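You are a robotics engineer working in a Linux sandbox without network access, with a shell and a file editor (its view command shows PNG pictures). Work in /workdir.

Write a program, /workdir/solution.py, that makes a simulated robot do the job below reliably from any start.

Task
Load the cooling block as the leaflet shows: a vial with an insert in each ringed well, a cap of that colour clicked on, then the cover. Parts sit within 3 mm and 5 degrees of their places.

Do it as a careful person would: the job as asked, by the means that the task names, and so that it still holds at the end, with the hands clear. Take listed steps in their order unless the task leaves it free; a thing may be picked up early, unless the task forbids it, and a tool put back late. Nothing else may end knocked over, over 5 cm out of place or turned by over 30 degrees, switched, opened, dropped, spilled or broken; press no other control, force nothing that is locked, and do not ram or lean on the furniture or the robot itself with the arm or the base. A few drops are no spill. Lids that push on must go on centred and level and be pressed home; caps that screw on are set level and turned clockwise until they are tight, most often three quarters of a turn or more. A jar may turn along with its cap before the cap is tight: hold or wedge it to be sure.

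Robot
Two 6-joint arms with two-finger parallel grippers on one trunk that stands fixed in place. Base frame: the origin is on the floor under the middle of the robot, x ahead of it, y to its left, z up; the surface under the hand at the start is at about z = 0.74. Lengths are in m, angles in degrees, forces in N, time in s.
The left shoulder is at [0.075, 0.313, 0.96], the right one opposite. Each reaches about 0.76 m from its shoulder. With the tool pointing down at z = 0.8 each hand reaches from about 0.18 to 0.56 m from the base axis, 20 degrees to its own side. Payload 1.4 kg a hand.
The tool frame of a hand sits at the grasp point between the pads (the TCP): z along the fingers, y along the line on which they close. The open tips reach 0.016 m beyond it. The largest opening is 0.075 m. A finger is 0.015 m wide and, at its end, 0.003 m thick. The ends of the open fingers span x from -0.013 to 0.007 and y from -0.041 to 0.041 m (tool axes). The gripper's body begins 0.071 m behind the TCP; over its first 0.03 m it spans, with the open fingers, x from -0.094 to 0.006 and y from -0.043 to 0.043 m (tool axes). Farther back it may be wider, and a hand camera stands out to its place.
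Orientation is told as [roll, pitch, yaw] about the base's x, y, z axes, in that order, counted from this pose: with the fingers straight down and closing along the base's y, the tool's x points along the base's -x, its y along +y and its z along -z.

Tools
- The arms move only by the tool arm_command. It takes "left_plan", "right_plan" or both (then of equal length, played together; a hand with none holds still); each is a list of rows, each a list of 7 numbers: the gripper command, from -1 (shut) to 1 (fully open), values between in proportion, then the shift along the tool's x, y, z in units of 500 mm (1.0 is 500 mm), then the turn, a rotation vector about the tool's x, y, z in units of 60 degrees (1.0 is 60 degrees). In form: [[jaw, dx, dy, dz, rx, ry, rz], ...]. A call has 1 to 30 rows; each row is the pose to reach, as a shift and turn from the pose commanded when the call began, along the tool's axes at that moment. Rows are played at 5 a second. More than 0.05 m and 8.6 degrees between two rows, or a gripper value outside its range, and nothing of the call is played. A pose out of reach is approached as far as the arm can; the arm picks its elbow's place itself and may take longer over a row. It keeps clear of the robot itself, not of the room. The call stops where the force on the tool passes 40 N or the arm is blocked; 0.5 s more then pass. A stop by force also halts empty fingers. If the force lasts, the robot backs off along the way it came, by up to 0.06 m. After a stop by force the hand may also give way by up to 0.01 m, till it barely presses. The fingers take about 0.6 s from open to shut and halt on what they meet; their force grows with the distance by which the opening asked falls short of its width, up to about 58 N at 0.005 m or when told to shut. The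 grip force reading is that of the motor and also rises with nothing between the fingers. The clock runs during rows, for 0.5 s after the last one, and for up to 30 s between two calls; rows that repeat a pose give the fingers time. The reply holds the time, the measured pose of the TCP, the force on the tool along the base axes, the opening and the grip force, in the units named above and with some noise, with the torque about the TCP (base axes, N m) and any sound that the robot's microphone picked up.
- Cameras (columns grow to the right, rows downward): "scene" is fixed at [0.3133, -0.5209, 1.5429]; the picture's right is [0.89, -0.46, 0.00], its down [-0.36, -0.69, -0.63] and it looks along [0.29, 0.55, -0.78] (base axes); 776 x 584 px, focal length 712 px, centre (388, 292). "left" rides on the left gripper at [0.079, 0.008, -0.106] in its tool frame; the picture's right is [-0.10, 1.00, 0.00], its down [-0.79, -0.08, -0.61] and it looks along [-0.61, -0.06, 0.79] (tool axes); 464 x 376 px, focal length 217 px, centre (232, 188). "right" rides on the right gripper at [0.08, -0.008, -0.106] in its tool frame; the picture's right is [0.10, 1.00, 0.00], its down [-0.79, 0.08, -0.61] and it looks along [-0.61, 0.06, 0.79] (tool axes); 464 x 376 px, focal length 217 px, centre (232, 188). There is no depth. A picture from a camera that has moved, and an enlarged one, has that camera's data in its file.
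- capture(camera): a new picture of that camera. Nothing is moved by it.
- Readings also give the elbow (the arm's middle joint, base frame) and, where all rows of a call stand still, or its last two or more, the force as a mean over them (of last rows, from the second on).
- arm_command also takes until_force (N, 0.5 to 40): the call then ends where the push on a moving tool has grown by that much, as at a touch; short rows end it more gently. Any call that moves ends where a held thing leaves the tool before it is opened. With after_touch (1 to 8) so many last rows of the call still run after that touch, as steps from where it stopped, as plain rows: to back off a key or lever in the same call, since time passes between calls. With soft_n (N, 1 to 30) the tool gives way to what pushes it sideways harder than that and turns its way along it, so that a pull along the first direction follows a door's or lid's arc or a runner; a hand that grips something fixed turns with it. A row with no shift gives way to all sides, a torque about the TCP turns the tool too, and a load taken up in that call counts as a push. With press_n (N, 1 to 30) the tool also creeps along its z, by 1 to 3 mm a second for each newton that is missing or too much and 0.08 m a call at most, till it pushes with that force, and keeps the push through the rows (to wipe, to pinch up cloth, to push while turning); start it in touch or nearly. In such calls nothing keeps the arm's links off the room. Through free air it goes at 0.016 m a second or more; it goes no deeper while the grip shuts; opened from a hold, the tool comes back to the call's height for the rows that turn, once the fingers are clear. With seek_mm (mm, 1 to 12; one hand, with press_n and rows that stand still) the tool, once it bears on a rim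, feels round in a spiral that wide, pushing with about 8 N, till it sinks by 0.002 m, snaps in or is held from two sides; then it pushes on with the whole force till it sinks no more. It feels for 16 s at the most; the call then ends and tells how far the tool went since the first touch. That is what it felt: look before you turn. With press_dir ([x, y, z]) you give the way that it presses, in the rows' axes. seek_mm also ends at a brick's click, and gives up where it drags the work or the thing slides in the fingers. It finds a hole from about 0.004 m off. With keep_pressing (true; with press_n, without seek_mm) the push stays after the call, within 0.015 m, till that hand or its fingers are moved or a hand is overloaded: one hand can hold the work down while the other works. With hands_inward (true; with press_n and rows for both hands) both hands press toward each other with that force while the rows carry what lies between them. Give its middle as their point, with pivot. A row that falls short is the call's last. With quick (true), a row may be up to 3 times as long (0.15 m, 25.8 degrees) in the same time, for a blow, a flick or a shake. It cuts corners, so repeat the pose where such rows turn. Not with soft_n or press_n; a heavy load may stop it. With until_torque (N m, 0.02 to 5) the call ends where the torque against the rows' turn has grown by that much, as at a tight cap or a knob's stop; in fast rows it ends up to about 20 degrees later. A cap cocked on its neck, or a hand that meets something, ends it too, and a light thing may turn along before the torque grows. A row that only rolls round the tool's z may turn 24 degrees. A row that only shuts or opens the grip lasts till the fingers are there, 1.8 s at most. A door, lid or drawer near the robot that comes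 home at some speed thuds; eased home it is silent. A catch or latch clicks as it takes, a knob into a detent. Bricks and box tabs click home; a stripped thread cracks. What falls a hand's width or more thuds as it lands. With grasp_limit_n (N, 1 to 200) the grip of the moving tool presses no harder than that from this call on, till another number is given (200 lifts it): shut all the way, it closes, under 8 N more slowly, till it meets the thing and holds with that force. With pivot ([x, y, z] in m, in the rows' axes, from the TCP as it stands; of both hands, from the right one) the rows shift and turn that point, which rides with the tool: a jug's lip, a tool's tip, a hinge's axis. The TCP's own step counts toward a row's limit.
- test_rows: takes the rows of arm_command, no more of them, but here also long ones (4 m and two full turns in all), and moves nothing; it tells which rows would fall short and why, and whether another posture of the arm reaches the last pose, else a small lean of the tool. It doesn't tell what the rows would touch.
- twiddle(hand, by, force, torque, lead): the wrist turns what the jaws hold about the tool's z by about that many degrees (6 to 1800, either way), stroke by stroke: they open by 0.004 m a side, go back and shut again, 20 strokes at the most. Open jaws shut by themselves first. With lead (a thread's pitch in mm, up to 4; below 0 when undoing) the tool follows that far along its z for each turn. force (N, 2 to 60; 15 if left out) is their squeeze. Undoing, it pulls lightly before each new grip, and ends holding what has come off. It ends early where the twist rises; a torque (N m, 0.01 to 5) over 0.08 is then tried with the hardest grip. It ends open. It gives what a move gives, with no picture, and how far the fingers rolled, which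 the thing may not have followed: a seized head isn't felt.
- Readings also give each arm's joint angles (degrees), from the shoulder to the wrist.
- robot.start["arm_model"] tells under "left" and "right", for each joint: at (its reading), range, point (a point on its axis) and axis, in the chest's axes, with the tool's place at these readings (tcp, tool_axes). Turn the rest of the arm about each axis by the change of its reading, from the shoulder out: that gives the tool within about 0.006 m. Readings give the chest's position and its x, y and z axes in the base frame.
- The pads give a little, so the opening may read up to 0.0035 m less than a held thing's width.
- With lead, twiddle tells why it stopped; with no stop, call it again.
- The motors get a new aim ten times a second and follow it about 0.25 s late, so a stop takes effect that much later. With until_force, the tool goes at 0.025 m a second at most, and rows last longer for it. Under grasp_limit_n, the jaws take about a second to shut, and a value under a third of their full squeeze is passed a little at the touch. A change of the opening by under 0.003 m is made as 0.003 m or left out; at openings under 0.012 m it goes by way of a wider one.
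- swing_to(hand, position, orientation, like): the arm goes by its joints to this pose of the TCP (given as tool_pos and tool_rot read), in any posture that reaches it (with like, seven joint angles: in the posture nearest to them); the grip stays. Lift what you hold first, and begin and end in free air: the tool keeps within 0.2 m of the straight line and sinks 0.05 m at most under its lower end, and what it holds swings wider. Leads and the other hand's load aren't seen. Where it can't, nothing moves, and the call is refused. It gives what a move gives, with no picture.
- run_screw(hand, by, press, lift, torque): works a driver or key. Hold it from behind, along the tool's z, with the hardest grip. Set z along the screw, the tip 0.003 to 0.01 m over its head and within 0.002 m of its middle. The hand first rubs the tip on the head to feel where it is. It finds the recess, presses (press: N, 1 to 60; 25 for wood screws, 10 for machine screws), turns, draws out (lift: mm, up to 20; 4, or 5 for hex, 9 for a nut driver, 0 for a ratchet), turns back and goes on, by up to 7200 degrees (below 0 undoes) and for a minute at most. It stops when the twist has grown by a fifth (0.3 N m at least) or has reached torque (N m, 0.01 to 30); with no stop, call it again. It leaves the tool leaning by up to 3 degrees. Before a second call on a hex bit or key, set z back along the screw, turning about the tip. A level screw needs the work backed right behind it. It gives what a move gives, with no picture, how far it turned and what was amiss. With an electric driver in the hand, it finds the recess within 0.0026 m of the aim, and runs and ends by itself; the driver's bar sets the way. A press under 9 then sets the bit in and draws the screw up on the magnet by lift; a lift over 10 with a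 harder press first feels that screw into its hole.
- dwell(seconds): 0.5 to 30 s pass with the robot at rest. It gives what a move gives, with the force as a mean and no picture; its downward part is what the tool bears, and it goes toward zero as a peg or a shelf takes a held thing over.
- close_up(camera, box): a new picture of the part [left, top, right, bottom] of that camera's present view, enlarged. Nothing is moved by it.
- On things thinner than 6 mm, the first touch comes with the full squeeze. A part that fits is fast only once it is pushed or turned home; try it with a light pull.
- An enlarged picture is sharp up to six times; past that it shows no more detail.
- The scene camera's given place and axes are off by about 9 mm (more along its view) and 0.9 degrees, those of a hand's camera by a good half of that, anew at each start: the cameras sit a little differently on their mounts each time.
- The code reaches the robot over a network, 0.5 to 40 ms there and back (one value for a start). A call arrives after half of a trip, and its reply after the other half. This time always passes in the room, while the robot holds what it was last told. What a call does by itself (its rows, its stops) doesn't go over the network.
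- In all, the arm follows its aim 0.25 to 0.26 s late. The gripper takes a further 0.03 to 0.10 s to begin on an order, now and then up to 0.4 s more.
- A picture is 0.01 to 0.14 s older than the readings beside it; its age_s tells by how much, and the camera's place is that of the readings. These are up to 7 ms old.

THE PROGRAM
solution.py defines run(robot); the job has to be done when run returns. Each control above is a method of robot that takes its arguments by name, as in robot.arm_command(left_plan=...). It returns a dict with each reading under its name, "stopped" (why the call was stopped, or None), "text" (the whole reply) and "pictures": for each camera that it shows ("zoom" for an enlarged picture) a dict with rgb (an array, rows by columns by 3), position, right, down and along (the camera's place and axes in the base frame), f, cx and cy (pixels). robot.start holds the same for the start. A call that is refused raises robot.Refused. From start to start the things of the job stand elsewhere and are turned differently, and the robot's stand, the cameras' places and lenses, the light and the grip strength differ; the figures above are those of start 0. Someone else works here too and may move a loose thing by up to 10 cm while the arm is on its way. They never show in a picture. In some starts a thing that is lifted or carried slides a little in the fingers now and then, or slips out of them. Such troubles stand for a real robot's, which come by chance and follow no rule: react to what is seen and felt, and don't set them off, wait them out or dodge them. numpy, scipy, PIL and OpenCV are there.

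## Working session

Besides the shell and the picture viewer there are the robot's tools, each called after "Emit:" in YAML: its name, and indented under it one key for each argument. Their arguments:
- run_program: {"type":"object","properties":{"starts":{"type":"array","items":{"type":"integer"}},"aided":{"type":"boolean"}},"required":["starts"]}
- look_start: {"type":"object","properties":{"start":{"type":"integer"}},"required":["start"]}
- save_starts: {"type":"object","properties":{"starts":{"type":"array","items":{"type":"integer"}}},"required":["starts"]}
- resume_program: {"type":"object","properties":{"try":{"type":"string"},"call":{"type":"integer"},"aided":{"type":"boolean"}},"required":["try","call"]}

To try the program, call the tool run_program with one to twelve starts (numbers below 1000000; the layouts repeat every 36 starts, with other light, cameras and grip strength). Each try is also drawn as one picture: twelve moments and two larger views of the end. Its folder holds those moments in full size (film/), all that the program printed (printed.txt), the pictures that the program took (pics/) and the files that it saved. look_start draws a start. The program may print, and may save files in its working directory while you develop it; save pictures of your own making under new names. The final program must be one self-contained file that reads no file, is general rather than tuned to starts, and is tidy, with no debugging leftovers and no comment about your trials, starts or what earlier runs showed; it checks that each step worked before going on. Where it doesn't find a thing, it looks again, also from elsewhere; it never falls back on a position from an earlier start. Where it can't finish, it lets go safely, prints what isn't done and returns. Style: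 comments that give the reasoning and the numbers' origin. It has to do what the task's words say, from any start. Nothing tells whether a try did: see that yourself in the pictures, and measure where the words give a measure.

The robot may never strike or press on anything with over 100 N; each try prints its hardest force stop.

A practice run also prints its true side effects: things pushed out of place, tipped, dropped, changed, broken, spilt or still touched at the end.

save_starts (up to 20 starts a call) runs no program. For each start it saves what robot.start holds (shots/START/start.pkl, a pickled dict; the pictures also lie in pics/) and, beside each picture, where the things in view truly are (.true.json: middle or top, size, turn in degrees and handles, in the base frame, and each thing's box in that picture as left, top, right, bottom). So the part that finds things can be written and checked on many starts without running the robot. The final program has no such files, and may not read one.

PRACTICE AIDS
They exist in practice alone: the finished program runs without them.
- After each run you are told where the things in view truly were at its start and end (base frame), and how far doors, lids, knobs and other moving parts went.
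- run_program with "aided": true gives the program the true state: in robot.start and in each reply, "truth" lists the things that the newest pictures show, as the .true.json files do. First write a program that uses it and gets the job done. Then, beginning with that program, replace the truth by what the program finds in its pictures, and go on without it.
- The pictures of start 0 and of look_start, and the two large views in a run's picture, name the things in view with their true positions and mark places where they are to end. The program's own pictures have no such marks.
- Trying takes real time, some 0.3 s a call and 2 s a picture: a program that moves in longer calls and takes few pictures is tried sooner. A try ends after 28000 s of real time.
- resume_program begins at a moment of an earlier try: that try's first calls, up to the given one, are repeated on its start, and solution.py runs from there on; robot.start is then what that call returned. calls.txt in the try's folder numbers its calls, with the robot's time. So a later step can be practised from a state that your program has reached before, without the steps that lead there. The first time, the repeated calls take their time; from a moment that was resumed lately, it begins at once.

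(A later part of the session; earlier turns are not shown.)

```bash
cd /workdir && cat src/f_arm.py src/g_parts.py
```

```text
# ---------------------------------------------------------------- an arm and its camera

JOINTS = [0, 1, 3, 4, 5, 6]  # the third of the seven readings belongs to no joint
ELBOW = 2
JOINT_LAG = np.array([0.2, 0.4, 0.27, 0.2, 0.27, 0.2]) * DEG  # by which friction stops each short of its aim
JOINT_STIFFNESS = np.array([80, 80, 80, 10, 10, 10])  # N m per radian, from the torque read while pressing
FULL_OPENING = 75 * MM
PICTURE_SIZE = np.array([464, 376])


class Chain:
    """The arm's nominal kinematics, from the model that the robot gives."""

    def __init__(self, model, chest):
        self.home = np.radians(model["at"])[JOINTS]
        self.limits = np.radians(model["range"])[JOINTS]
        self.points = np.array(model["point"])[JOINTS] + chest
        self.axes = unit(np.array(model["axis"])[JOINTS])
        self.home_pose = pose(nearest_rotation(np.array(model["tool_axes"]).T), model["tcp"] + chest)

    def forward(self, q):
        """The tool's pose, and its Jacobian, at these joint angles."""
        R, p = np.eye(3), np.zeros(3)
        axes, points = np.zeros((6, 3)), np.zeros((6, 3))
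        for i in range(6):
            axes[i], points[i] = R @ self.axes[i], R @ self.points[i] + p
            R = R @ turn(self.axes[i] * (q[i] - self.home[i]))
            p = points[i] - R @ self.points[i]
        T = pose(R, p) @ self.home_pose
        return T, np.r_[np.cross(axes, T[:3, 3] - points).T, axes.T]

    def solve(self, T, q, forward=None):
        """Joint angles near q that give the pose T, or None."""
        q = np.array(q, float)
        for _ in range(25):
            at, J = (forward or self.forward)(q)
            error = difference(T, at)
            if np.abs(error).max() < 1e-5:
                return q
            step = np.linalg.solve(J.T @ J + 1e-6 * np.eye(6), J.T @ error)
            q += step * min(1.0, 0.4 / np.abs(step).max())
            q[ELBOW] = max(q[ELBOW], 16 * DEG)  # the elbow is straight at 14 degrees; stay on this side
        return None


class Arm:
    """One arm, moved in true coordinates.

    The readings miss the truth by up to 2 cm and several degrees, but smoothly. Every picture
    of the block or the board tells where the camera truly was; joint offsets and gains, and
    the camera's seat, are fitted to these sightings.
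    """

    # Spread of: joint offsets, joint gains, the camera's seat (shift, turn), and the shift
    # and yaw of the frame that the block's pose is given in.
    ERROR_SPREAD = np.r_[[0.035] * 6, [0.012] * 6, [0.005] * 3, [0.008] * 3, 0.025, 0.025, 0.002, 0.1]

    def __init__(self, robot, side):
        self.robot, self.side = robot, side
        start = robot.start
        self.chain = Chain(start["arm_model"][side], np.array(start["chest position"]))
        self.shoulder = self.chain.points[0]
        picture = start["pictures"][side]
        self.f = picture["f"]
        self.mount = inverse(self.chain.home_pose) @ camera_pose(picture)  # camera on the tool, as read
        self.seat = self.mount.copy()  # the same, as the fingers show it
        self.errors = np.zeros(len(self.ERROR_SPREAD))
        self.bias = np.eye(4)  # what the last picture showed beyond the model, such as the joints' play
        self.sightings = []
        self.aim = self.chain.home_pose  # the pose last commanded, in the readings' terms
        self.aim_known = False
        self.opening = FULL_OPENING
        self.q = self.chain.home
        self.note(start)

    def note(self, reply):
        """Takes in the readings of a reply; the pose refines the joints' tenths of a degree."""
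        R = Rotation.from_euler("xyz", reply[self.side + "_tool_rot"], degrees=True).as_matrix()
        self.read = pose(R @ FINGERS_DOWN, reply[self.side + "_tool_pos"])
        q = np.radians(reply[self.side + "_joint angles"])[JOINTS]
        T, J = self.chain.forward(q)
        weights = 0.04 * DEG / np.repeat([0.06 * MM, 0.04 * DEG], 3)
        J, missing = J * weights[:, None], difference(self.read, T) * weights
        self.q = q + np.linalg.solve(J.T @ J + np.eye(6), J.T @ missing)
        self.width = reply[self.side + "_width"]
        self.force = np.array(reply[self.side + "_contact_force"])
        return reply

    # -- where things truly are

    def camera_at(self, q, errors=None):
        e = self.errors if errors is None else errors
        T, J = self.chain.forward(q + e[:6] + e[6:12] * (q - self.chain.home))
        return self.frame(e) @ T @ self.mount @ pose(turn(e[15:18]), e[12:15]), J

    @staticmethod
    def frame(errors):
        return nudged(np.eye(4), np.r_[errors[18:21], UP * errors[21]], np.array([0.5, 0, 0]))

    def tool_at(self, q):
        camera, J = self.camera_at(q)
        return self.bias @ camera @ inverse(self.seat), J

    @property
    def tool(self):
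        return self.tool_at(self.q)[0]

    def learn(self, q, camera):
        """Refits the arm's errors with one more sighting."""
        weights = 1 / np.r_[1, 1, 0.5, 2, 2, 2] / MM  # the play of the first joint spares the height
        others = [s for s in self.sightings if np.abs(s[0] - q).max() > 3 * DEG]
        self.sightings = others[-19:] + [(q, camera)]
        self.errors = robust_fit(
            lambda e: np.concatenate([difference(self.camera_at(q, e)[0], C) * weights for q, C in self.sightings]),
            self.errors, self.ERROR_SPREAD, 2.0 if len(self.sightings) > 3 else 5.0, rounds=6)
        self.bias = np.eye(4)

    def rebase(self):
        """Puts the sightings into the robot's own frame, as they now show it; gives that change."""
        change = inverse(self.frame(self.errors * (np.arange(22) != 20)))
        self.sightings = [(q, change @ camera) for q, camera in self.sightings]
        self.errors[[18, 19, 21]] = 0
        return change

    def trust(self, view, camera):
        """Takes this true pose of a view's camera as the arm's place until the next swing."""
        view.camera = camera
        self.bias = camera @ inverse(self.camera_at(view.q)[0])

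    def joints_for(self, T, bend=25 * DEG):
        """Joint angles that truly put the tool at T, elbow up and clear of the limits; or None."""
        away = T[:3, 3] - 0.24 * T[:3, 2] - 0.044 * T[:3, 0] - self.shoulder  # to the wrist
        if norm(away) > 0.56:
            return None
        swing = bearing(away) * self.chain.axes[0][2]
        roll = wrap(bearing(T[:3, 1]) - np.pi / 2 - bearing(away)) * self.chain.axes[5][2] ** 2
        seed = np.array([swing, 0.7, 1.4, 0.7, np.pi / 2, roll * np.sign(self.chain.axes[5][2])])
        q = self.chain.solve(T, seed, self.tool_at)
        if q is None:
            return None
        low, high = self.chain.limits.T
        return q if (q > low + 4 * DEG).all() and (q < high - 4 * DEG).all() and q[ELBOW] > 14 * DEG + bend else None

    # -- looking

    def look(self, point, half):
        """A close-up that reaches half to either side of a point, with the camera's modelled pose."""
        p = apply(inverse(self.tool @ self.seat), point)
        middle = PICTURE_SIZE / 2 + self.f * p[:2] / max(p[2], 0.02)
        reach = PICTURE_SIZE / 2 * np.clip(self.f * half / max(p[2], 0.02) / 232, 1 / 6, 1)
        middle = np.clip(middle, reach, PICTURE_SIZE - reach)
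        box = [int(round(v)) for v in (*(middle - reach), *(middle + reach))]
        picture = self.robot.close_up(camera=self.side, box=box)["pictures"]["zoom"]
        q = self.chain.solve(camera_pose(picture) @ inverse(self.mount), self.q)
        self.q = self.q if q is None else q
        view = View(picture, self.tool @ self.seat)
        view.q = self.q
        self.hide_hand(view, view.camera @ inverse(self.seat))
        return view

    def hide_hand(self, view, tool):
        for body in hand_bodies(self.width):
            view.hide(apply(tool, body), 0.5 * MM)

    # -- moving

    def play(self, poses, **options):
        """Sends poses, in the readings' terms, as rows. Gives the last reply."""
        jaw = float(np.clip(2 * self.opening / FULL_OPENING - 1, -1, 1))
        for first in range(0, len(poses), 30):
            steps = [inverse(self.aim) @ T for T in poses[first:first + 30]]
            rows = [[jaw, *(T[:3, 3] / 0.5).tolist(), *(rotvec(T[:3, :3]) / (60 * DEG)).tolist()] for T in steps]
            reply = self.note(self.robot.arm_command(**{self.side + "_plan": rows}, **options))
            self.aim = self.aim @ steps[-1]
            if reply["stopped"]:
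                self.aim, self.aim_known = self.read, False
                break
        return reply

    def aims_along(self, path):
        """Rows that lead from the present aim through these joint angles, and rest at the last."""
        poses = [self.aim]
        for q in path:
            poses += between(poses[-1], self.chain.forward(q)[0], 40 * MM)
        return poses[1:] + poses[-1:] * 2

    def move(self, *goals, step=15 * MM, touching=False, **options):
        """In straight lines through true poses, each joint aimed ahead by what friction holds it back."""
        first = q = self.q
        aims, start = [], self.tool
        for goal in goals:
            path = [q]
            for T in between(start, goal, step):
                path.append(self.chain.solve(T, path[-1], self.tool_at))
                if path[-1] is None:
                    raise Trouble(f"the {self.side} arm can't reach {np.round(T[:3, 3], 3)}")
            way = np.clip(np.gradient(path, axis=0) * len(path) / (0.4 * JOINT_LAG), -1, 1)
            aims += list(path + way * JOINT_LAG)
            q, start = path[-1], goal
        reply = self.play(self.aims_along(aims), **options)
        if not touching and not reply["stopped"]:
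            # Each call adds a little noise to the aim. A joint that has moved freely shows where its aim truly lies.
            moved = np.clip((self.q - first) / (0.15 * DEG), -1, 1) * way[-1]
            aim = aims[-1] + 0.5 * np.maximum(moved, 0) * (self.q + way[-1] * JOINT_LAG - aims[-1])
            self.aim = self.chain.forward(aim)[0]
        return reply

    def settle(self, T, across, height, tries=3):
        """Moves again till the tool is this near to T; tells whether it is."""
        for left in range(tries, -1, -1):
            error = difference(T, self.tool)
            if norm(error[:2]) < across and abs(error[2]) < height:
                return True
            if left and self.move(T, step=4 * MM)["stopped"]:
                break
        return False

    def swing(self, T):
        """To T by the robot's own path through free air; this also makes the aim known again."""
        self.bias = np.eye(4)
        q = self.joints_for(T, bend=8 * DEG)
        if q is None:
            raise Trouble(f"the {self.side} arm can't reach {np.round(T[:3, 3], 3)}")
        aim = self.chain.forward(q)[0]
        angles = Rotation.from_matrix(aim[:3, :3] @ FINGERS_DOWN).as_euler("xyz", degrees=True)
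        reply = self.note(self.robot.swing_to(hand=self.side, position=aim[:3, 3].tolist(), orientation=angles.tolist(),
                                              like=np.degrees(np.insert(q, 2, 0.0)).tolist()))
        self.aim, self.aim_known = (self.read, False) if reply["stopped"] else (aim, True)
        return self.rest()

    def set_jaws(self, opening, rows=2, **options):
        self.opening = opening
        return self.play([self.aim] * rows, **options)

    def push(self, q, point, forces):
        """Pushes straight down at a point with these forces in turn, while the joints stay at q.

        The joints are springs, the wrist's far softer than the shoulder's. An aim simply set
        lower would tip the hand and push sideways; so each joint is aimed by its own torque.
        """
        T, J = self.tool_at(q)
        torque = J.T @ np.r_[-UP, np.cross(point - T[:3, 3], -UP)]
        return self.play(self.aims_along([q + force * torque / JOINT_STIFFNESS for force in forces]))

    def rest(self):
        return self.note(self.robot.dwell(seconds=0.5))


# ---------------------------------------------------------------- the small parts

def display(light):
    return 255 * np.maximum(light, 0) ** (1 / 2.2)


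def has_colour(rgb, colour, darkest=110):
    """Where a picture has a part's colour."""
    if colour == "grey":
        high, low = rgb.max(-1).astype(float), rgb.min(-1).astype(float)
        return (high - low < 0.14 * high) & (high > darkest)
    if colour == "amber":  # glass mirrors the blue board towards its edges, which turns it a pale rose
        return coloured(rgb, "amber", 0.18) | (coloured(rgb, "rose", 0.1) & ~coloured(rgb, "rose", 0.45))
    return coloured(rgb, colour, {"red": 0.35, "yellow": 0.2, "green": 0.34}[colour])


def part_mask(view, kind, near):
    """The patches of a picture that have a kind's colour and aren't far too large for it."""
    scale = view.pixels_per_metre(near)
    mask = has_colour(view.rgb, kind.colour).astype(np.uint8)
    if kind.colour == "grey":  # mat and table may be grey too, but an insert stands out from them
        brush = np.ones((int(16 * MM * scale) | 1,) * 2, np.uint8)
        paler = cv2.morphologyEx(view.rgb.min(2), cv2.MORPH_TOPHAT, brush) > 20
        mask &= paler | (cv2.morphologyEx(mask, cv2.MORPH_TOPHAT, brush) > 0)
    mask = cv2.morphologyEx(mask, cv2.MORPH_CLOSE, np.ones((3, 3)))
    _, labels, stats, _ = cv2.connectedComponentsWithStats(mask)
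    area = stats[:, cv2.CC_STAT_AREA] / scale ** 2 / (2 * kind.radius * max(kind.length, 2 * kind.radius))
    return mask * ((area > 0.04) & (area < 5))[labels]


def axis_frame(axis, foot):
    return pose(turn(turn_between(UP, axis) if axis[2] > -0.999 else [np.pi, 0, 0]), foot)


class Kind:
    """A kind of part: a solid of revolution, given by its radius at each height in mm."""

    def __init__(self, name, colour, profile, eye_radius=0.0):
        self.name, self.colour = name, colour
        self.heights, self.radii = np.array(profile).T * MM
        self.length, self.radius = self.heights[-1], self.radii.max()
        self.eye_radius = eye_radius * MM  # of the septum or the bore in its top

    def radius_at(self, h):
        return np.interp(h, self.heights, self.radii, left=0, right=0)

    def surface(self, spacing, inset=0.0):
        """Rings of points on its side, in its own frame."""
        h = np.linspace(inset, self.length - inset, int(self.length / spacing) + 2)
        return ((self.radius_at(h) - inset)[:, None, None] * circle(8) + h[:, None, None] * UP).reshape(-1, 3)


VIAL = Kind("vial", "amber", [(0, 6.8), (0.7, 7.35), (33, 7.35), (35.5, 6.7), (38, 5.4), (39.5, 5.4),
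                              (41, 6.15), (43.5, 6.15), (45, 5.5)])
INSERT = Kind("insert", "grey", [(0, 2.4), (4, 3.95), (41, 3.95)], 2.9)
CAPS = {colour: Kind(colour + " cap", colour, [(0, 7.8), (8, 7.8), (9, 7.0)], 3.1) for colour in CAP_COLOURS}
KINDS = [VIAL, INSERT, *CAPS.values()]


class Part:
    """One part; its frame has the origin in the middle of its foot and z along its axis."""

    def __init__(self, kind, T, bench):
        self.kind, self.T, self.bench = kind, T, bench

    @property
    def axis(self):
        return self.T[:3, 2]

    @property
    def upright(self):
        return self.axis[2] > np.cos(20 * DEG)

    def at(self, height):
        return self.T[:3, 3] + height * self.axis

    @property
    def middle(self):
        return self.at(self.kind.length / 2)

    @property
    def top(self):
        return self.at(self.kind.length)

    def looks(self, light):
        return has_colour(display(light), self.kind.colour, 50).astype(float)

    def outline(self, T, view):
        kind = self.kind
        eye = apply(inverse(T), view.eye)
        # the two lines where the rays graze its side
        h = np.arange(0.6 * MM, kind.length - 0.3 * MM, 0.8 * MM)
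        r = kind.radius_at(h)
        slope = (kind.radius_at(h + 0.1 * MM) - r) / (0.1 * MM)
        cosine = (r + slope * (eye[2] - h)) / max(norm(eye[:2]), 1e-6)
        grazed = np.abs(cosine) < 1
        h, r, slope = (np.tile(v[grazed], 2)[:, None] for v in (h, r, slope))
        angle = bearing(eye) + np.outer([-1, 1], np.arccos(cosine[grazed])).ravel()
        spokes = np.c_[np.cos(angle), np.sin(angle), 0 * angle]
        rows = [np.c_[r * spokes + h * UP, UP + slope * spokes, spokes - slope * UP]]
        # the arcs of its rims where one face is seen and the next is not
        spokes = circle(int(kind.radius / (0.14 * MM)))
        corners = np.c_[np.r_[0, kind.radii, 0], np.r_[0, kind.heights, kind.length]]
        faces = unit(np.diff(corners, axis=0))[:, ::-1] * [1, -1]
        for (radius, height), below, above in zip(corners[1:], faces, faces[1:]):
            rim = radius * spokes + height * UP
            below, above = (n[0] * spokes + n[1] * UP for n in (below, above))
            turns = ((eye - rim) * below).sum(1) * ((eye - rim) * above).sum(1) < 0
            rows.append(np.c_[rim, np.cross(UP, spokes), unit(below + above)][turns])
        rows = np.concatenate(rows)
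        # of these, only what doesn't lie before or behind the part itself
        beside = rows[:, :3] + 0.1 * MM * rows[:, 6:]
        rays = beside[:, None] + np.linspace(-1, 1, 61)[:, None] * kind.length * unit(eye - beside)[:, None]
        rows = rows[~(np.linalg.norm(rays[..., :2], axis=2) < kind.radius_at(rays[..., 2])).any(1)]
        if kind.eye_radius and unit(eye - kind.length * UP)[2] > 0.25:
            rows = np.r_[rows, np.c_[kind.eye_radius * spokes + kind.length * UP, np.cross(UP, spokes), -spokes][::2]]
        rows = rows[~self.bench.covered(apply(T, rows[:, :3]), view.eye)]
        return apply(T, rows[:, :3]), rows[:, 3:6] @ T[:3, :3].T, rows[:, 6:] @ T[:3, :3].T

    def fit(self, views, loose=1.0):
        """Fits the part, as it rests on something, to these views."""
        if abs(self.axis[2]) > 0.7:
            freedom = motions(np.eye(3), np.array([2, 2, 0.5]) * MM * loose, [0.7 * DEG, 0.7 * DEG, 0])
        else:
            axes = turn(UP * bearing(self.axis))
            freedom = motions(axes, np.array([2, 2, 0.8]) * MM * loose, [0, 2 * DEG * loose, 7 * DEG])
        return fit_outline(self, self.T, views, freedom, self.middle, 4.5 * MM * loose)

    def reversed(self):
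        return Part(self.kind, axis_frame(-self.axis, self.top), self.bench)

    def prism(self):
        """The room it takes, as seen from above."""
        r, along = self.kind.radius, flat(self.axis) * self.kind.length / 2
        top = max(self.at(0)[2], self.top[2]) + r * norm(flat(self.axis))
        if abs(self.axis[2]) > 0.7:
            return Prism(self.middle, bearing(along), [norm(along), 0], top, r)
        return Prism(self.middle, bearing(along), [norm(along), r], top)
```

```bash
cd /workdir && cat src/h_bench.py src/h_cover.py src/i_grasps.py
```

```text
# ---------------------------------------------------------------- the bench

class Prism:
    """A rectangle with rounded corners that stands on the table and has a level top."""

    def __init__(self, middle, yaw, half, top, radius=0.0):
        self.frame = pose(turn(UP * yaw), flat(middle))
        self.half, self.top, self.radius = np.array(half), top, radius

    def beside(self, points):
        """Level distance from its side; below zero inside."""
        d = np.abs((points[..., :2] - self.frame[:2, 3]) @ self.frame[:2, :2]) - self.half
        return np.linalg.norm(np.maximum(d, 0), axis=-1) + np.minimum(d.max(-1), 0) - self.radius

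    def gap(self, points):
        return np.maximum(self.beside(points), points[..., 2] - self.top)


BOARD_TOP_Z = TABLE_Z + 8 * MM
LEAFLET_LEAN = 24 * DEG  # it stands behind the block and the board, and leans back at least so far
HOLE_FLOOR_Z = BOARD_TOP_Z  # in the board's rails and in the block's wells alike


class Board:
    """The blue board; its frame lies on the plate's top, with x along the rails."""

    # Middle (y), half sizes, foot and top of the plate, the vials' rail and the inserts' rail.
    BOXES = np.array([[0, 67.4, 65.4, -8, 0], [36, 59.7, 13, 0, 14], [-8, 56.4, 9.5, 0, 16]]) * MM
    HOLES = {VIAL: np.array([[x, 36, 0] for x in (-45, 0, 45)]) * MM,
             INSERT: np.array([[x, -8, 0] for x in (-45, 0, 45)]) * MM}

    def __init__(self, T):
        self.T = T

    def prisms(self, T=None):
        T = self.T if T is None else T
        return [Prism(apply(T, np.array([0, y, 0])), bearing(T[:3, 0]), [a, b], T[2, 3] + top)
                for y, a, b, _, top in self.BOXES]

    @staticmethod
    def looks(light):
        return coloured(display(light), "blue", 0.22).astype(float)

    def outline(self, T, view):
        eye, edges = apply(inverse(T), view.eye), []
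        for y, a, b, foot, top in self.BOXES:
            corners = np.array([[a, y - b, 0], [a, y + b, 0], [-a, y + b, 0], [-a, y - b, 0]])
            for start, end in zip(corners, np.roll(corners, -1, axis=0)):
                out = unit(np.cross(end - start, UP))
                faces_eye = unit(eye - start) @ out
                if faces_eye > 0:
                    edges.append((start + foot * UP, end + foot * UP, out - UP))
                if faces_eye > 0.15 or (faces_eye <= 0 and foot < 0):  # a rail's far edge hardly shows
                    edges.append((start + top * UP, end + top * UP, out + UP))
        points, tangents, outward = straight_edges(T, edges, 3 * MM)
        seen = ~covered_by(self.prisms(T)[1:], points + 0.3 * MM * outward, view.eye)
        return points[seen], tangents[seen], outward[seen]


def covered_by(prisms, points, eye):
    """Which points lie under or behind one of these prisms, seen from the eye."""
    hidden = np.zeros(points.shape[:-1], bool)
    for prism in prisms:
        rise = np.maximum(prism.top - points[..., 2:], 0) / np.maximum(eye[2] - points[..., 2:], 1e-3)
        for share in (0.5, 1.0):
            hidden |= (rise[..., 0] > 0) & (prism.beside(points + share * rise * (eye - points)) < 0)
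    return hidden


def find_board(views, middle, half):
    """The blue board near middle, from its outline in these views; or None."""
    step = 1.0 * MM
    image, places = views[0].from_above(np.r_[middle[:2], BOARD_TOP_Z], half, step)
    blue = cv2.morphologyEx(coloured(image, "blue", 0.25).astype(np.uint8), cv2.MORPH_OPEN, np.ones((5, 5)))
    best, best_score = None, 0.35
    for contour in cv2.findContours(blue, cv2.RETR_EXTERNAL, cv2.CHAIN_APPROX_SIMPLE)[0]:
        (u, v), sides, angle = cv2.minAreaRect(contour)
        if min(sides) * step < 0.122 or max(sides) * step > 0.152:
            continue
        for quarter in range(4):
            T = pose(turn(UP * (angle + 90 * quarter) * DEG), places[0, 0] + np.array([u, v, 0]) * step)
            freedom = motions(np.eye(3), [3 * MM, 3 * MM, 0], [0, 0, 2 * DEG])
            T = fit_outline(Board(T), T, views, freedom, T[:3, 3], 7 * MM).T
            score = np.mean([seen_from(Board(T), view)[1] for view in views])
            if score > best_score:
                best, best_score = Board(T), score
    return best


def seen_from(board, view):
    """The camera's pose that lays the board's outline on the picture, and how well it lies."""
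    freedom = motions(np.eye(3), [1.2 * MM, 1.2 * MM, 0.8 * MM], [0.25 * DEG] * 3)
    fit = fit_outline(board, board.T, [view], freedom, view.eye + 0.13 * view.camera[:3, 2], 3 * MM)
    return board.T @ inverse(fit.T) @ view.camera, fit.share


class Bench:
    """What is known of the things on the table."""

    def __init__(self):
        self.block = None
        self.board = None
        self.parts = []
        self.clutter = []
        self.wall_x = np.inf

    def block_prisms(self):
        middle, yaw = self.block[:3, 3], bearing(self.block[:3, 0])
        return [Prism(middle, yaw, [71 * MM, 50 * MM], TABLE_Z + 8 * MM), Prism(middle, yaw, [64 * MM, 43 * MM], BLOCK_TOP_Z)]

    def fixtures(self):
        return self.block_prisms() + (self.board.prisms() if self.board else [])

    def slide_board(self, T):
        """The board has slid to T, and what is on it with it."""
        for part in self.parts:
            if self.board.prisms()[0].beside(part.middle) < 0:
                part.T = T @ inverse(self.board.T) @ part.T
        self.board.T = T

    def clearance(self, points, without=None):
        """The least gap between each set of points and all that stands on the table.

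        A brush with the top of something heavy does no harm, so that gap counts more.
        """
        wall = (self.wall_x - points[..., 0]) * np.cos(LEAFLET_LEAN) + (points[..., 2] - TABLE_Z) * np.sin(LEAFLET_LEAN)
        gap = np.minimum(3 * (points[..., 2] - TABLE_Z), wall)
        for prism in self.fixtures():
            gap = np.minimum(gap, np.maximum(prism.beside(points), 3 * (points[..., 2] - prism.top)))
        for prism in self.clutter + [part.prism() for part in self.parts if part is not without]:
            gap = np.minimum(gap, prism.gap(points))
        return gap.min(-1)

    def covered(self, points, eye):
        return covered_by(self.fixtures(), points, eye)

    def ground(self, points, radius=0.0):
        """The height of what a thing with a foot of this radius would rest on at these places."""
        z = np.full(points.shape[:-1], TABLE_Z)
        for prism in self.fixtures():
            z = np.where(prism.beside(points) < radius, np.maximum(z, prism.top), z)
        return z

    def holes(self, kind):
        """The feet of the holes that take this kind of part."""
        feet = [apply(self.block, WELLS)] if kind in (VIAL, INSERT) else []
        if self.board and kind in Board.HOLES:
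            feet.append(apply(self.board.T, Board.HOLES[kind]))
        return flat(np.concatenate(feet + [np.zeros((0, 3))])) + HOLE_FLOOR_Z * UP

    def postures(self, kind, places):
        """The ways a part can rest with its middle over these places: its axis, and its feet."""
        holes = self.holes(kind)[:, None] + np.r_[[0 * UP], 1.5 * MM * circle(6)]
        yield UP, np.r_[holes.reshape(-1, 3), flat(places) + self.ground(places, kind.radius / 2)[:, None] * UP]
        for axis in circle(24)[:12]:
            ends = places[:, None] + np.array([[-0.3], [0], [0.3]]) * kind.length * axis
            z = self.ground(ends).max(1) + kind.radius
            yield axis, flat(places) + z[:, None] * UP - kind.length / 2 * axis

    def search(self, kind, views, middle, half, count):
        """Up to count parts of a kind near middle, by how their bodies cover that colour in all views."""
        masks = [np.dstack([part_mask(view, kind, middle), 1 - view.hidden]).astype(np.float32) for view in views]
        g = np.arange(-half, half, 2 * MM)
        grid = flat(middle) + np.stack(np.meshgrid(g, g, [0.0]), -1)[:, :, 0]
        near = np.zeros(grid.shape[:2], bool)
        for height in {kind.radius, kind.length / 2}:
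            points = grid + (self.ground(grid)[..., None] + height) * UP
            near |= sum(sample(cv2.dilate(mask, np.ones((5, 5))), view.project(points))[..., 0] > 0.5
                        for mask, view in zip(masks, views)) >= min(len(views), 2)
        if kind is INSERT:  # the block's own grey would pass for one
            near &= self.block_prisms()[0].beside(grid) > 4 * MM
        blinds = self.fixtures()[1:]

        def cover(points, blinds):
            """The shares of these points that are seen, and seen in colour."""
            seen = hits = 0
            for mask, view in zip(masks, views):
                hit, valid = np.moveaxis(sample(mask, view.project(points)), -1, 0)
                valid = valid * ~covered_by(blinds, points, view.eye)
                seen, hits = seen + valid.mean(1) / len(views), hits + (hit * valid).mean(1) / len(views)
            return seen, hits

        body = kind.surface(8 * MM, 0.8 * MM)
        halo = np.c_[body[:, :2] * 2.0, kind.length / 2 + (body[:, 2] - kind.length / 2) * 1.5]
        guesses = []
        for axis, feet in self.postures(kind, grid[near][:6000]):
            R = axis_frame(axis, 0 * UP)[:3, :3]
            if len(feet):
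                seen, hits = cover(feet[:, None] + body[::3] @ R.T, blinds if axis is UP else [])
                share = hits / (seen + 0.03)
                guesses += [pose(R, feet[k]) for k in np.argsort(-share)[:250] if share[k] > 0.35]
        found, guesses = [], np.array(guesses)
        for _ in range(count + 3):
            if not len(guesses) or len(found) == count:
                break
            (seen, hits), (around, spill) = (cover(shape @ guesses[:, :3, :3].swapaxes(1, 2) + guesses[:, None, :3, 3], blinds)
                                             for shape in (body, halo))
            score = hits / (seen + 0.05) - 0.7 * spill / (around + 0.05)
            if score.max() < 0.45:
                break
            # The outline decides between standing and lying there, and which end is which.
            middles = guesses[:, :3, 3] + kind.length / 2 * guesses[:, :3, 2]
            rivals = (np.linalg.norm(middles - middles[score.argmax()], axis=1) < 12 * MM) & (score > score.max() - 0.35)
            standing = guesses[:, 2, 2] > 0.5
            parts = [Part(kind, guesses[group][score[group].argmax()], self)
                     for group in (rivals & standing, rivals & ~standing) if group.any()]
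            parts += [part.reversed() for part in parts if not part.upright or kind in CAPS.values()]
            best = max((part.fit(views) for part in parts), key=lambda fit: fit.evidence)
            if best.share > 0.45:
                found.append(Part(kind, best.T, self))
                found[-1].score = (score.max(), best.share)
            guesses, score = guesses[~rivals], score[~rivals]
            for mask, view in zip(masks, views):
                outline = view.project(apply(best.T, kind.surface(8 * MM, -1.0 * MM)))
                cv2.fillConvexPoly(mask, cv2.convexHull(outline.astype(np.int32)), (0, 1))
            guesses = guesses[score > 0.2]
        return found

# ---------------------------------------------------------------- the cover

KNOB = Kind("knob", None, [(0, 8.8), (18, 8.8)])


class Cover:
    """The clear cover; its frame has the origin in the middle of its open side and x along its length."""

    HALF, HEIGHT = np.array([68, 47]) * MM, 53 * MM
    looks = None

    def __init__(self, T, bench):
        self.T, self.bench = T, bench
        self.corners = np.c_[self.HALF * [[1, -1], [1, 1], [-1, 1], [-1, -1]], np.zeros(4)]

    def knob(self, T=None):
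        knob = Part(KNOB, (self.T if T is None else T) @ pose(np.eye(3), self.HEIGHT * UP), self.bench)
        knob.looks = None
        return knob

    def outline(self, T, view):
        top, edges = self.HEIGHT * UP, []
        eye = apply(inverse(T), view.eye)
        for start, end in zip(self.corners, np.roll(self.corners, -1, axis=0)):
            out = unit(np.cross(end - start, UP))
            edges += [(start + top, end + top, out + UP), (start, start + top, start)]
            if (eye - start) @ out > 0:
                edges.append((start, end, out - UP))
        knob = self.knob(T)
        return tuple(np.r_[a, b[::2]] for a, b in zip(straight_edges(T, edges, 2.5 * MM), knob.outline(knob.T, view)))

    def prism(self):
        return Prism(self.T[:3, 3], bearing(self.T[:3, 0]), self.HALF + 3 * MM, apply(self.T, self.corners + self.HEIGHT * UP)[:, 2].max())

    def fit(self, views, shift, tilt, yaw):
        """Fits it to these views; it is turned about its knob, whose place is known best."""
        freedom = motions(np.eye(3), [shift] * 3, [tilt, tilt, yaw])
        return fit_outline(self, self.T, views, freedom, self.knob().middle, 2 * shift + 0.1 * max(tilt, yaw))


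def find_cover(views, middle, half, bench):
    """The cover near middle; or None. Its knob is what all views show as black at the same height."""
    step, dark = 1.0 * MM, []
    for view in views:
        image, places = view.from_above(np.r_[middle[:2], TABLE_Z + 69 * MM], half, step)
        grey = cv2.GaussianBlur(image.max(2), (0, 0), 2)
        around = cv2.morphologyEx(grey, cv2.MORPH_CLOSE, cv2.getStructuringElement(cv2.MORPH_ELLIPSE, (27, 27)))
        spot = cv2.GaussianBlur(1 - (grey + 10.0) / (around + 10.0), (0, 0), 3)
        dark.append(np.where(view.shows(view.project(places)), spot, np.nan))
    seen = (~np.isnan(dark)).sum(0)
    dark = np.where(seen >= min(len(views), 2), np.fmin.reduce(dark), 0)
    dark[bench.block_prisms()[0].beside(places) < 30 * MM] = 0
    peaks = np.argwhere((dark == ndimage.maximum_filter(dark, 25)) & (dark > 0.2))
    for v, u in sorted(peaks, key=lambda at: -dark[tuple(at)])[:3]:
        knob = Cover(pose(np.eye(3), places[v, u] - 62 * MM * UP), bench).knob()
        for view in views:  # one at a time, as the cameras' places disagree by some millimetres
            freedom = motions(np.eye(3), [2.5 * MM, 2.5 * MM, 0], [2 * DEG, 2 * DEG, 0])
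            foot = fit_outline(knob, knob.T, [view], freedom, knob.middle, 6 * MM).T[:3, 3] - Cover.HEIGHT * UP
            fit = max((Cover(pose(turn(UP * yaw * DEG), foot), bench).fit([view], 1.5 * MM, 2.5 * DEG, 4 * DEG)
                       for yaw in range(0, 180, 12)), key=lambda fit: fit.evidence)
            fit = Cover(fit.T, bench).fit([view], 1.5 * MM, 1 * DEG, 1 * DEG)
            if fit.share > 0.72 and fit.agree.sum() > 200:
                return Cover(fit.T, bench)
    return None

# ---------------------------------------------------------------- choosing grasps

PAD = np.array([1.0, 0.0, 13.0]) * MM  # the spot between the pads that is laid on a part's axis
# Where on its axis a standing part is taken: high enough for the fingertips to stay above
# the well or the vial it goes into, or above the board that a cap lies on.
GRIP_HEIGHT = {VIAL: 28 * MM, INSERT: 36 * MM, **{cap: 6 * MM for cap in CAPS.values()}}


class Grasp:
    """A way to hold a part: the hand's azimuth and lean, the opening, and where on the axis and the pads."""

    def __init__(self, part, azimuth, lean, opening, height, forward=0.0):
        self.azimuth, self.lean, self.opening = azimuth, lean, opening
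        self.height, self.pad = height, PAD + [forward, 0, 0]
        self.tool = self.tool_for(part)

    def tool_for(self, part):
        R = leaning(self.azimuth, self.lean)
        return pose(R, part.at(self.height) - R @ self.pad)


def ranked(bench, part, grasps, costs):
    """The grasps that keep clear of everything else, the best first."""
    hands = {opening: hand_points(opening) for opening in {g.opening for g in grasps}}
    gaps = bench.clearance(np.array([apply(g.tool, hands[g.opening]) for g in grasps]), without=part)
    order = np.argsort(np.array(costs) - np.minimum(gaps, 4.5 * MM) / MM)
    return [grasps[k] for k in order if gaps[k] > 1.0 * MM]


def upright_grasps(bench, arm, part, leans):
    """Grasps for a standing part. At 25 degrees of lean the fingers are narrowest about its axis."""
    natural = bearing(part.middle - arm.shoulder)
    grasps, costs = [], []
    for swing in np.arange(-100, 101, 10):
        for lean in leans:
            for spare, forward in ((10, 0), (10, 2.5), (6, 0), (6, 2.5)):
                opening = 2 * part.kind.radius + spare * MM
                grasps.append(Grasp(part, natural + swing * DEG, lean * DEG, opening, GRIP_HEIGHT[part.kind], forward * MM))
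                costs.append(abs(swing) / 60 + abs(lean - 27) / 12 + (10 - spare) / 3 + forward / 2.5)
    return [g for g in ranked(bench, part, grasps, costs)[:150]]
```

```bash
cd /workdir && cat src/j_job.py; cat dev.py harness.py ed.py sf.py mont.py viz.py
```

```text
# ---------------------------------------------------------------- the job

CLEAR_Z = TABLE_Z + 72 * MM  # what is carried passes this high: 15 mm over a capped vial
GRIP_FORCE = 20


class Job:
    def __init__(self, robot):
        self.robot = robot
        self.left, self.right = Arm(robot, "left"), Arm(robot, "right")
        self.bench = Bench()
        self.rings = {}
        self.loaded = {}

    def log(self, *a):
        pass

    def well(self, colour):
        return apply(self.bench.block, WELLS[self.rings[colour]])

    def stance(self, arm, point, swing, lean):
        """A pose with the TCP at point, turned by swing from the arm's own direction, leaning as reach needs."""
        for more in (0, 5, 10, 15, 20):
            T = pose(leaning(bearing(point - arm.shoulder) + swing * DEG, (lean + more) * DEG), point)
            if arm.joints_for(T) is not None:
                return T
        return None

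    def visit(self, arm, point, swing, lean):
        T = self.stance(arm, point, swing, lean)
        if T is None:
            return False
        try:
            arm.swing(T)
        except self.robot.Refused:
            return False
        return True

    # -- getting the bearings

    def locate_block(self):
        """Looks down from high up till the block's wells and its three rings show."""
        arm = self.left
        for x, y in ((0.44, 0.12), (0.42, 0.0), (0.46, 0.22), (0.36, 0.05)):
            if not self.visit(arm, np.array([x, y, 0.95]), 5, 5):
                continue
            for across in (-0.12, 0.0, -0.24):
                middle = np.array([x + 0.08, y + across, BLOCK_TOP_Z])
                view = arm.look(middle, 0.16)
                found = find_block(view, middle, 0.16)
                if found:
                    block, spots, wells = found
                    arm.learn(view.q, camera_from_spots(view, spots, wells, block))
                    view = arm.look(block[:3, 3], 0.09)
                    view.camera = register(view, block, slack=6 * MM)
                    rings = ring_colours(view, block) if view.camera is not None else {}
                    if len(set(rings.values())) == 3:
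                        self.bench.block, self.rings = block, rings
                        arm.learn(view.q, view.camera)
                        return
        raise Trouble("the block with its three rings wasn't found")

    def sight(self, arm):
        """One sighting of the block for the arm's error model; tells whether there was one."""
        block = self.bench.block
        for half in (0.09, 0.13) if arm.sightings else (0.13, 0.1, 0.17):
            view = arm.look(block[:3, 3], half)
            found = find_block(view, block[:3, 3], 0.16)
            if found:  # the model may still miss by more than a well's pitch
                view.camera = camera_from_spots(view, found[1], found[2] * np.sign(found[0][:3, 0] @ block[:3, 0]), block)
            view.camera = register(view, block, self.rings.values(), 6 * MM)
            if view.camera is not None and rings_agree(view, block, self.rings):
                arm.learn(view.q, view.camera)
                return True
        return False

    def find_fingers(self, arm):
        """Finds where the fingertips truly are before the camera; tells whether they showed."""
        view = arm.look(apply(arm.tool, np.array([0, 0, 8 * MM])), 0.052)
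        view.camera, view.hidden[:] = arm.mount, 0
        freedom = motions(np.eye(3), [5 * MM] * 3, [0, 0, 0.4 * DEG])
        fit = fit_outline(Fingers(arm.width), np.eye(4), [view], freedom, np.zeros(3), 11 * MM)
        self.log("fingers", arm.side, fit.share, difference(fit.T, np.eye(4)) * 1000)
        if fit.share > 0.7:
            arm.seat = inverse(fit.T) @ arm.mount
        return fit.share > 0.7

    def calibrate(self, arm, stances):
        """Shows the arm the block from several stances, coming lower as its errors become known."""
        fingers = False
        for offset, swing, lean in stances:
            point = self.bench.block[:3, 3] + offset
            point[2] = max(point[2], 0.93 - 0.04 * len(arm.sightings))
            if self.visit(arm, point, swing, lean):
                self.sight(arm)
                fingers = fingers or (lean > 20 and self.find_fingers(arm))  # leaning, they show against the leaflet
        if len(arm.sightings) < 3 or not fingers:
            raise Trouble(f"the {arm.side} hand's true place couldn't be measured")

    def get_bearings(self):
        self.right.swing(pose(leaning(0, 0), [0.36, -0.33, 0.98]))
        self.locate_block()
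        self.calibrate(self.left, [((-0.05, 0.06, 0.12), 0, 20), ((-0.03, 0, 0.08), -15, 32), ((-0.03, 0.03, 0.08), 25, 28),
                                   ((0, 0.22, 0.08), -45, 25), ((-0.05, 0.2, 0.16), -25, 5)])
        self.bench.block = self.left.rebase() @ self.bench.block
        self.log("block", self.bench.block[:3, 3] * 1000, bearing(self.bench.block[:3, 0]) / DEG, len(self.left.sightings))
        self.calibrate(self.right, [((-0.1, -0.1, 0.18), 0, 10), ((-0.08, -0.07, 0.13), 0, 25), ((-0.05, -0.17, 0.14), 25, 10),
                                    ((-0.08, -0.05, 0.1), 20, 30)])
        self.bench.wall_x = self.bench.block[0, 3] + 0.095

    def watch(self):
        """Parks the right hand where its camera sees the wells from the other side."""
        corner = self.bench.block[:3, 3] + [-0.03, -0.03, 0]
        self.right.swing(pose(leaning(35 * DEG, 33 * DEG), corner - 0.15 * heading(35 * DEG) + 0.08 * UP))
        self.sight(self.right)

    # -- looking

    def views_of(self, arm, middle, half):
        """Pictures of a place from three sides."""
        ahead = heading(bearing(middle - arm.shoulder))
        views = []
        for side in (-1, 0, 1):
            point = middle + 0.16 * UP - 0.03 * ahead + side * 0.06 * np.cross(UP, ahead)
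            if self.visit(arm, point, -25 * side, 3) or self.visit(arm, point - 0.06 * ahead, -20 * side, 10):
                views.append(arm.look(middle, half))
        return views

    def anchor(self, arm, view):
        """Finds the board in a view. A level shift counts as the board's own, since it slides easily;
        a change of height or tilt is the arm's error. Tells whether it showed."""
        bench = self.bench
        freedom = motions(np.eye(3), [2.5 * MM, 2.5 * MM, 0.8 * MM], [0.25 * DEG, 0.25 * DEG, 1.2 * DEG])
        fit = fit_outline(bench.board, bench.board.T, [view], freedom, bench.board.T[:3, 3], 7 * MM)
        self.log("board", fit.share, fit.visible, difference(fit.T, bench.board.T) * 1000)
        if fit.share < 0.5 or fit.agree.sum() < 40:
            return False
        level = pose(turn(UP * bearing(fit.T[:3, 0])), flat(fit.T[:3, 3]) + BOARD_TOP_Z * UP)
        arm.trust(view, level @ inverse(fit.T) @ view.camera)
        bench.slide_board(level)
        return True

    def survey(self):
        arm, bench = self.left, self.bench
        middle = bench.block[:3, 3] * [1, 1, 0] + [0, 0.2, BOARD_TOP_Z]
        views = []
        for offset, swing, lean in (((-0.02, 0, 0.17), 0, 0), ((-0.02, -0.06, 0.16), 25, 5), ((-0.02, 0.06, 0.16), -25, 5)):
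            if self.visit(arm, middle + offset, swing, lean):
                views.append(arm.look(middle, 0.17))
        bench.board = find_board(views, middle, 0.16)
        for view in views:
            camera, share = seen_from(bench.board, view)
            if share > 0.5:
                view.camera = camera
        bench.parts = [part for kind in KINDS for part in bench.search(kind, views, middle, 0.15, 3 if kind in (VIAL, INSERT) else 1)]
        self.log("survey", [(p.kind.name, bool(p.upright), p.middle.round(3).tolist()) for p in bench.parts])

    # -- carrying

    def travel(self, T, below):
        """Up, across and down to T; below is how far the hand or its load hangs under the TCP."""
        arm = self.left
        height = CLEAR_Z + below
        if arm.tool[2, 3] < height - 3 * MM:
            arm.move(shifted(arm.tool, UP * (height - arm.tool[2, 3])), step=8 * MM)
        if not arm.aim_known:
            arm.swing(arm.tool)
        arm.bias = np.eye(4)
        over = shifted(T, UP * max(height - T[2, 3], 0))
        arm.move(over, step=30 * MM)

    def pick(self, part, grasp):
        arm = self.left
        arm.opening = grasp.opening
        self.travel(grasp.tool, 20 * MM)
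        reach = part.kind.length - grasp.height + 10 * MM  # from here the fingertips are just above it
        for lift in (reach, 0.0):
            view = arm.look(part.middle, 0.07)
            self.anchor(arm, view)
            fit = part.fit([view], 0.6)
            self.log("pick look", fit.share, fit.visible, (fit.T[:3, 3] - part.T[:3, 3]) * 1000)
            part.T = fit.T
            T = shifted(grasp.tool_for(part), lift * UP)
            if not lift:
                arm.settle(shifted(T, reach * UP), 1.5 * MM, 4 * MM)
            arm.move(T, step=6 * MM)
        ok = arm.settle(T, 1.2 * MM, 1.0 * MM)
        self.log("at grasp", ok, difference(T, arm.tool) * 1000)
        reply = arm.set_jaws(2 * part.kind.radius - 3.5 * MM, 5, grasp_limit_n=GRIP_FORCE)
        self.log("grip", arm.width, reply["left_finger_force"])
        grip = inverse(arm.tool) @ part.T
        # the pads centre it
        grip[1, 3] -= (grip[:3, 3] + grasp.height * grip[:3, 2])[1]
        self.grip = grip
        self.bench.parts.remove(part)
        arm.move(shifted(arm.tool, 22 * MM * UP), step=3 * MM, touching=True)

    def look_both(self, point, part):
        views = []
        for arm, half in ((self.left, 0.045), (self.right, 0.04)):
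            view = arm.look(point, half)
            self.left.hide_hand(view, self.left.tool)
            hidden = view.hidden.copy()
            for other in self.bench.parts + [part]:
                view.hide(apply(other.T, other.kind.surface(20 * MM)), 1.5 * MM)
            camera = register(view, self.bench.block, self.rings.values(), 3 * MM)
            view.hidden = hidden
            if camera is not None:
                arm.trust(view, camera)
            else:
                self.log("no registration", arm.side)
            views.append(view)
        return views

    def measure(self, part, point):
        arm = self.left
        part.T = arm.tool @ self.grip
        views = self.look_both(point, part)
        part.T = arm.tool @ self.grip
        tool = arm.tool
        freedom = motions(tool[:3, :3], np.array([1.5, 0.6, 1.5]) * MM, np.array([1, 2, 1]) * DEG)
        fit = fit_outline(part, part.T, views, freedom, apply(tool, PAD), 4 * MM)
        self.log("held", fit.shares, fit.visible, difference(inverse(tool) @ fit.T, self.grip) * 1000)
        part.T = fit.T
        self.grip = inverse(tool) @ fit.T
        return views

    def tool_to_put(self, part, foot):
        """The tool's pose that stands the held part upright with its foot here."""
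        return nudged(self.left.tool, np.r_[foot - part.at(0), turn_between(part.axis, UP)], part.at(0))

    def fit_in(self, part, grasp, colour):
        arm = self.left
        cap = part.kind in CAPS.values()
        mouth = self.well(colour) if part.kind is VIAL else self.loaded[colour].top
        natural = bearing(mouth - arm.shoulder)
        for swing in (5, 0, 10, -10):
            R = leaning(natural + swing * DEG, grasp.lean)
            T = pose(R, mouth + 8 * MM * UP - R @ self.grip[:3, 3])
            if arm.joints_for(T) is not None:
                break
        self.travel(T, T[2, 3] - mouth[2] - 8 * MM)
        arm.move(T, step=8 * MM)
        pecks = 0
        for k in range(14):
            views = self.measure(part, mouth + 6 * MM * UP)
            if part.kind is not VIAL and k == 0:
                vial = self.loaded[colour]
                fit = fit_outline(vial, vial.T, views, motions(np.eye(3), [0.3 * MM] * 3, [1 * DEG, 1 * DEG, 0]), vial.at(9 * MM), 2 * MM)
                self.log("vial", fit.shares, fit.visible, difference(fit.T, vial.T) * 1000)
                vial.T = fit.T
                mouth = vial.top
            error = part.at(0) - mouth
            self.log("error", error * 1000, "tilt", turn_between(UP, part.axis) / DEG, arm.force)
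            if error[2] < (-1.5 if cap else -3) * MM:
                break
            above = self.tool_to_put(part, mouth + 2 * MM * UP)
            if error[2] < 0.5 * MM:
                arm.move(shifted(arm.tool, (2 * MM - error[2]) * UP), above, step=2 * MM)
            elif norm(error[:2]) > 1.5 * MM or error[2] > 5 * MM:
                arm.move(above, step=3 * MM)
            else:
                pecks += 1
                arm.move(self.tool_to_put(part, mouth + 1 * MM * UP), self.tool_to_put(part, mouth - 6 * MM * UP), step=1.5 * MM, touching=True)
        self.log("pecks", part.kind.name, pecks, k)
        if cap:
            q, point = arm.q, part.top
            for force in (4, 8, 12, 16, 20, 25):
                reply = arm.push(q, point, [force - 2, force])
                self.log("push", force, [l for l in reply["text"].split("\n") if "sound" in l or "hear" in l], reply["stopped"], arm.force)
                self.measure(part, mouth + 6 * MM * UP)
                self.log("   at", (part.at(0) - mouth) * 1000, turn_between(UP, part.axis) / DEG)
                if "click" in reply["text"]:
                    break
            arm.push(arm.q, point, [force / 2, 0])
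        else:
            depth = 17 * MM if part.kind is VIAL else 28 * MM
            arm.move(self.tool_to_put(part, mouth - depth * UP), step=3 * MM, touching=True)
            self.log("down", ((arm.tool @ self.grip)[:3, 3] - mouth) * 1000, arm.force)
        arm.set_jaws(grasp.opening, 3)
        arm.move(shifted(arm.tool, 0.03 * UP), step=6 * MM)
        views = self.look_both(mouth, part)
        if part.kind is VIAL:
            part.T = pose(np.eye(3), flat(mouth) + HOLE_FLOOR_Z * UP)
            self.loaded[colour] = part
            self.bench.parts.append(part)
        if part.kind is not INSERT:
            fit = part.fit(views)
            self.log("placed", fit.shares, fit.visible, (fit.T[:3, 3] - mouth) * 1000, turn_between(UP, fit.T[:3, 2]) / DEG)

    def load(self, kind, colour):
        arm = self.left
        part = min((p for p in self.bench.parts if p.kind is kind and p not in self.loaded.values()), key=lambda p: p.middle[1])
        mouth = self.well(colour) + 0.075 * UP
        leans = [l for l in (20, 25, 30, 35, 40) if arm.joints_for(pose(leaning(bearing(mouth - arm.shoulder), l * DEG), mouth)) is not None]
        grasp = next(g for g in upright_grasps(self.bench, arm, part, leans) if arm.joints_for(shifted(g.tool, 0.08 * UP)) is not None)
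        self.log("==", kind.name, colour, "az", grasp.azimuth / DEG, "lean", grasp.lean / DEG, grasp.opening)
        self.pick(part, grasp)
        self.fit_in(part, grasp, colour)

    def run(self):
        self.get_bearings()
        self.watch()
        self.survey()
        for kind in (VIAL, INSERT, None):
            for colour in ("yellow", "green", "red"):
                self.load(kind or CAPS[colour], colour)
"""dev wrapper: logging, overlays"""
import traceback,time,os,re
import numpy as np,cv2
import core,harness,viz
np.set_printoptions(precision=2,suppress=True,linewidth=200)
def fmt(a):
    if isinstance(a,(float,np.floating)): return f'{a:.3g}' if abs(a)<1 else f'{a:.1f}'
    return str(a)
def make(robot,out='.'):
    f=open(out+'/log.txt','w'); t0=time.time()
    def log(self,*a): print(f'[{getattr(robot,"n",0)}]',*map(fmt,a),file=f,flush=True)
    core.Job.log=log
    fo=core.fit_outline
    if not hasattr(core,'_fo'): core._fo=fo
    os.makedirs(out+'/fits',exist_ok=True); cnt=[0]
    def fit_outline(shape,T,views,*a,**k):
        fit=core._fo(shape,T,views,*a,**k)
        if len(views)<=2 and not isinstance(shape,core.Board):
            ims=[viz.draw(v,[(shape.outline(fit.T,v)[0],(0,255,255))],1.5) for v in views]; cnt[0]+=1
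            cv2.imwrite(f'{out}/fits/{getattr(robot,"n",0):04d}_{cnt[0]:03d}.jpg',np.hstack(ims)[...,::-1])
        return fit
    core.fit_outline=fit_outline
    return core.Job(robot),f
def run(robot):
    r=harness.Logged(robot); job,f=make(r)
    try: job.run()
    except Exception: print(traceback.format_exc()[-600:]); traceback.print_exc(file=f)
    finally: r.save(); f.close()
"""dev only: logs calls, so that a try can be replayed offline"""
import pickle,time,zlib,cv2,numpy as np
def pack(r):
    if not isinstance(r,dict) or not r.get('pictures'): return r
    r=dict(r); r['pictures']={k:{**p,'rgb':None} for k,p in r['pictures'].items()}; return r
class Logged:
    def __init__(s,robot):
        s._r=robot; s.Refused=robot.Refused; s.start=robot.start; s.log=[]; s.n=0
    def __getattr__(s,name):
        def call(**kw):
            s.n+=1
            try: r=getattr(s._r,name)(**kw)
            except s.Refused as e:
                s.log.append((name,kw,('refused',str(e)))); raise
            s.log.append((name,kw,pack(r))); return r
        return call
    def save(s,extra=None): pickle.dump((s.start,s.log,extra),open('calls.pkl','wb'))
class Refused(Exception): pass
class Replay:
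    Refused=Refused
    def __init__(s,d):
        import glob
        s.d=d; s.start,s.log,s.extra=pickle.load(open(d+'/calls.pkl','rb')); s.n=0
        s.files=[f for f in sorted(glob.glob(d+'/pics/*.png'),key=lambda f:int(f.split('/')[-1].split('_')[0])) if not f.split('/')[-1].startswith('000_')]
        s.files=s.files[len(s.files)-sum(len(r.get('pictures') or {}) for _,_,r in s.log if isinstance(r,dict)):]
        k=0; s.index={}
        for i,(n,kw,r) in enumerate(s.log):
            if isinstance(r,dict) and r.get('pictures'): s.index[i]=s.files[k]; k+=1
    def reply(s,i):
        n,kw,r=s.log[i]
        if isinstance(r,tuple): raise Refused(r[1])
        if i in s.index:
            r=dict(r); r['pictures']={k:{**p,'rgb':cv2.imread(s.index[i])[...,::-1].copy()} for k,p in r['pictures'].items()}
        return r
    def __getattr__(s,name):
        def call(**kw):
            if s.n>=len(s.log) or s.log[s.n][0]!=name: raise EOFError(f'replay diverged at {s.n}: {name}')
            s.n+=1; return s.reply(s.n-1)
        return call
def sub(f,a,b,n=1):
    f='/workdir/'+f
    s=open(f).read(); assert s.count(a)>=1,(f,a); open(f,'w').write(s.replace(a,b,n))
def cut(f,a,b,new):
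    """replace from marker a up to (not including) marker b; b None = end"""
    f='/workdir/'+f
    s=open(f).read(); i=s.index(a); j=len(s) if b is None else s.index(b,i+1); open(f,'w').write(s[:i]+new+s[j:])
import sys,glob
from mont import mont
d=sys.argv[1]; fs=[]
for n in sys.argv[2].split(','):
    g=sorted(glob.glob(f'{d}/fits/{int(n.split(":")[0]):04d}_*.jpg')); fs+=[g[int(n.split(':')[1])]] if ':' in n else g[:1]
mont(fs,'v/m.png',int(sys.argv[3]) if len(sys.argv)>3 else 1,float(sys.argv[4]) if len(sys.argv)>4 else 1)
import sys
from PIL import Image, ImageDraw
def mont(files,out,cols=3,scale=1.0,labels=None):
    ims=[Image.open(f).convert('RGB') if isinstance(f,str) else Image.fromarray(f) for f in files]
    ims=[i.resize((int(i.width*scale),int(i.height*scale)),Image.LANCZOS) for i in ims]
    w=max(i.width for i in ims); h=max(i.height for i in ims)
    rows=(len(ims)+cols-1)//cols
    W=Image.new('RGB',(w*cols,h*rows))
    for k,(i,f) in enumerate(zip(ims,files)):
        lab=labels[k] if labels else (f.split('/')[-1][:-4] if isinstance(f,str) else str(k))
        ImageDraw.Draw(i).text((3,3),lab,fill=(255,0,255),font_size=14)
        W.paste(i,((k%cols)*w,(k//cols)*h))
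    W.save(out)
if __name__=='__main__':
    mont(sys.argv[3:],'v/m.png',int(sys.argv[1]),float(sys.argv[2]))
from core import *
def draw(view,items,zoom=2,gamma=0.8):
    im=cv2.resize(view.rgb,None,fx=zoom,fy=zoom,interpolation=cv2.INTER_CUBIC)
    im=(255*(im/255.)**gamma).astype(np.uint8)
    for pts,col in items:
        uv=view.project(pts); ok=view.shows(uv)
        for (u,v),o in zip((uv+.5)*zoom-.5,ok):
            if abs(u)<5000 and abs(v)<5000: cv2.circle(im,(int(u*16),int(v*16)),14 if o else 8,col if o else (128,0,128),-1,cv2.LINE_AA,4)
    return im
```

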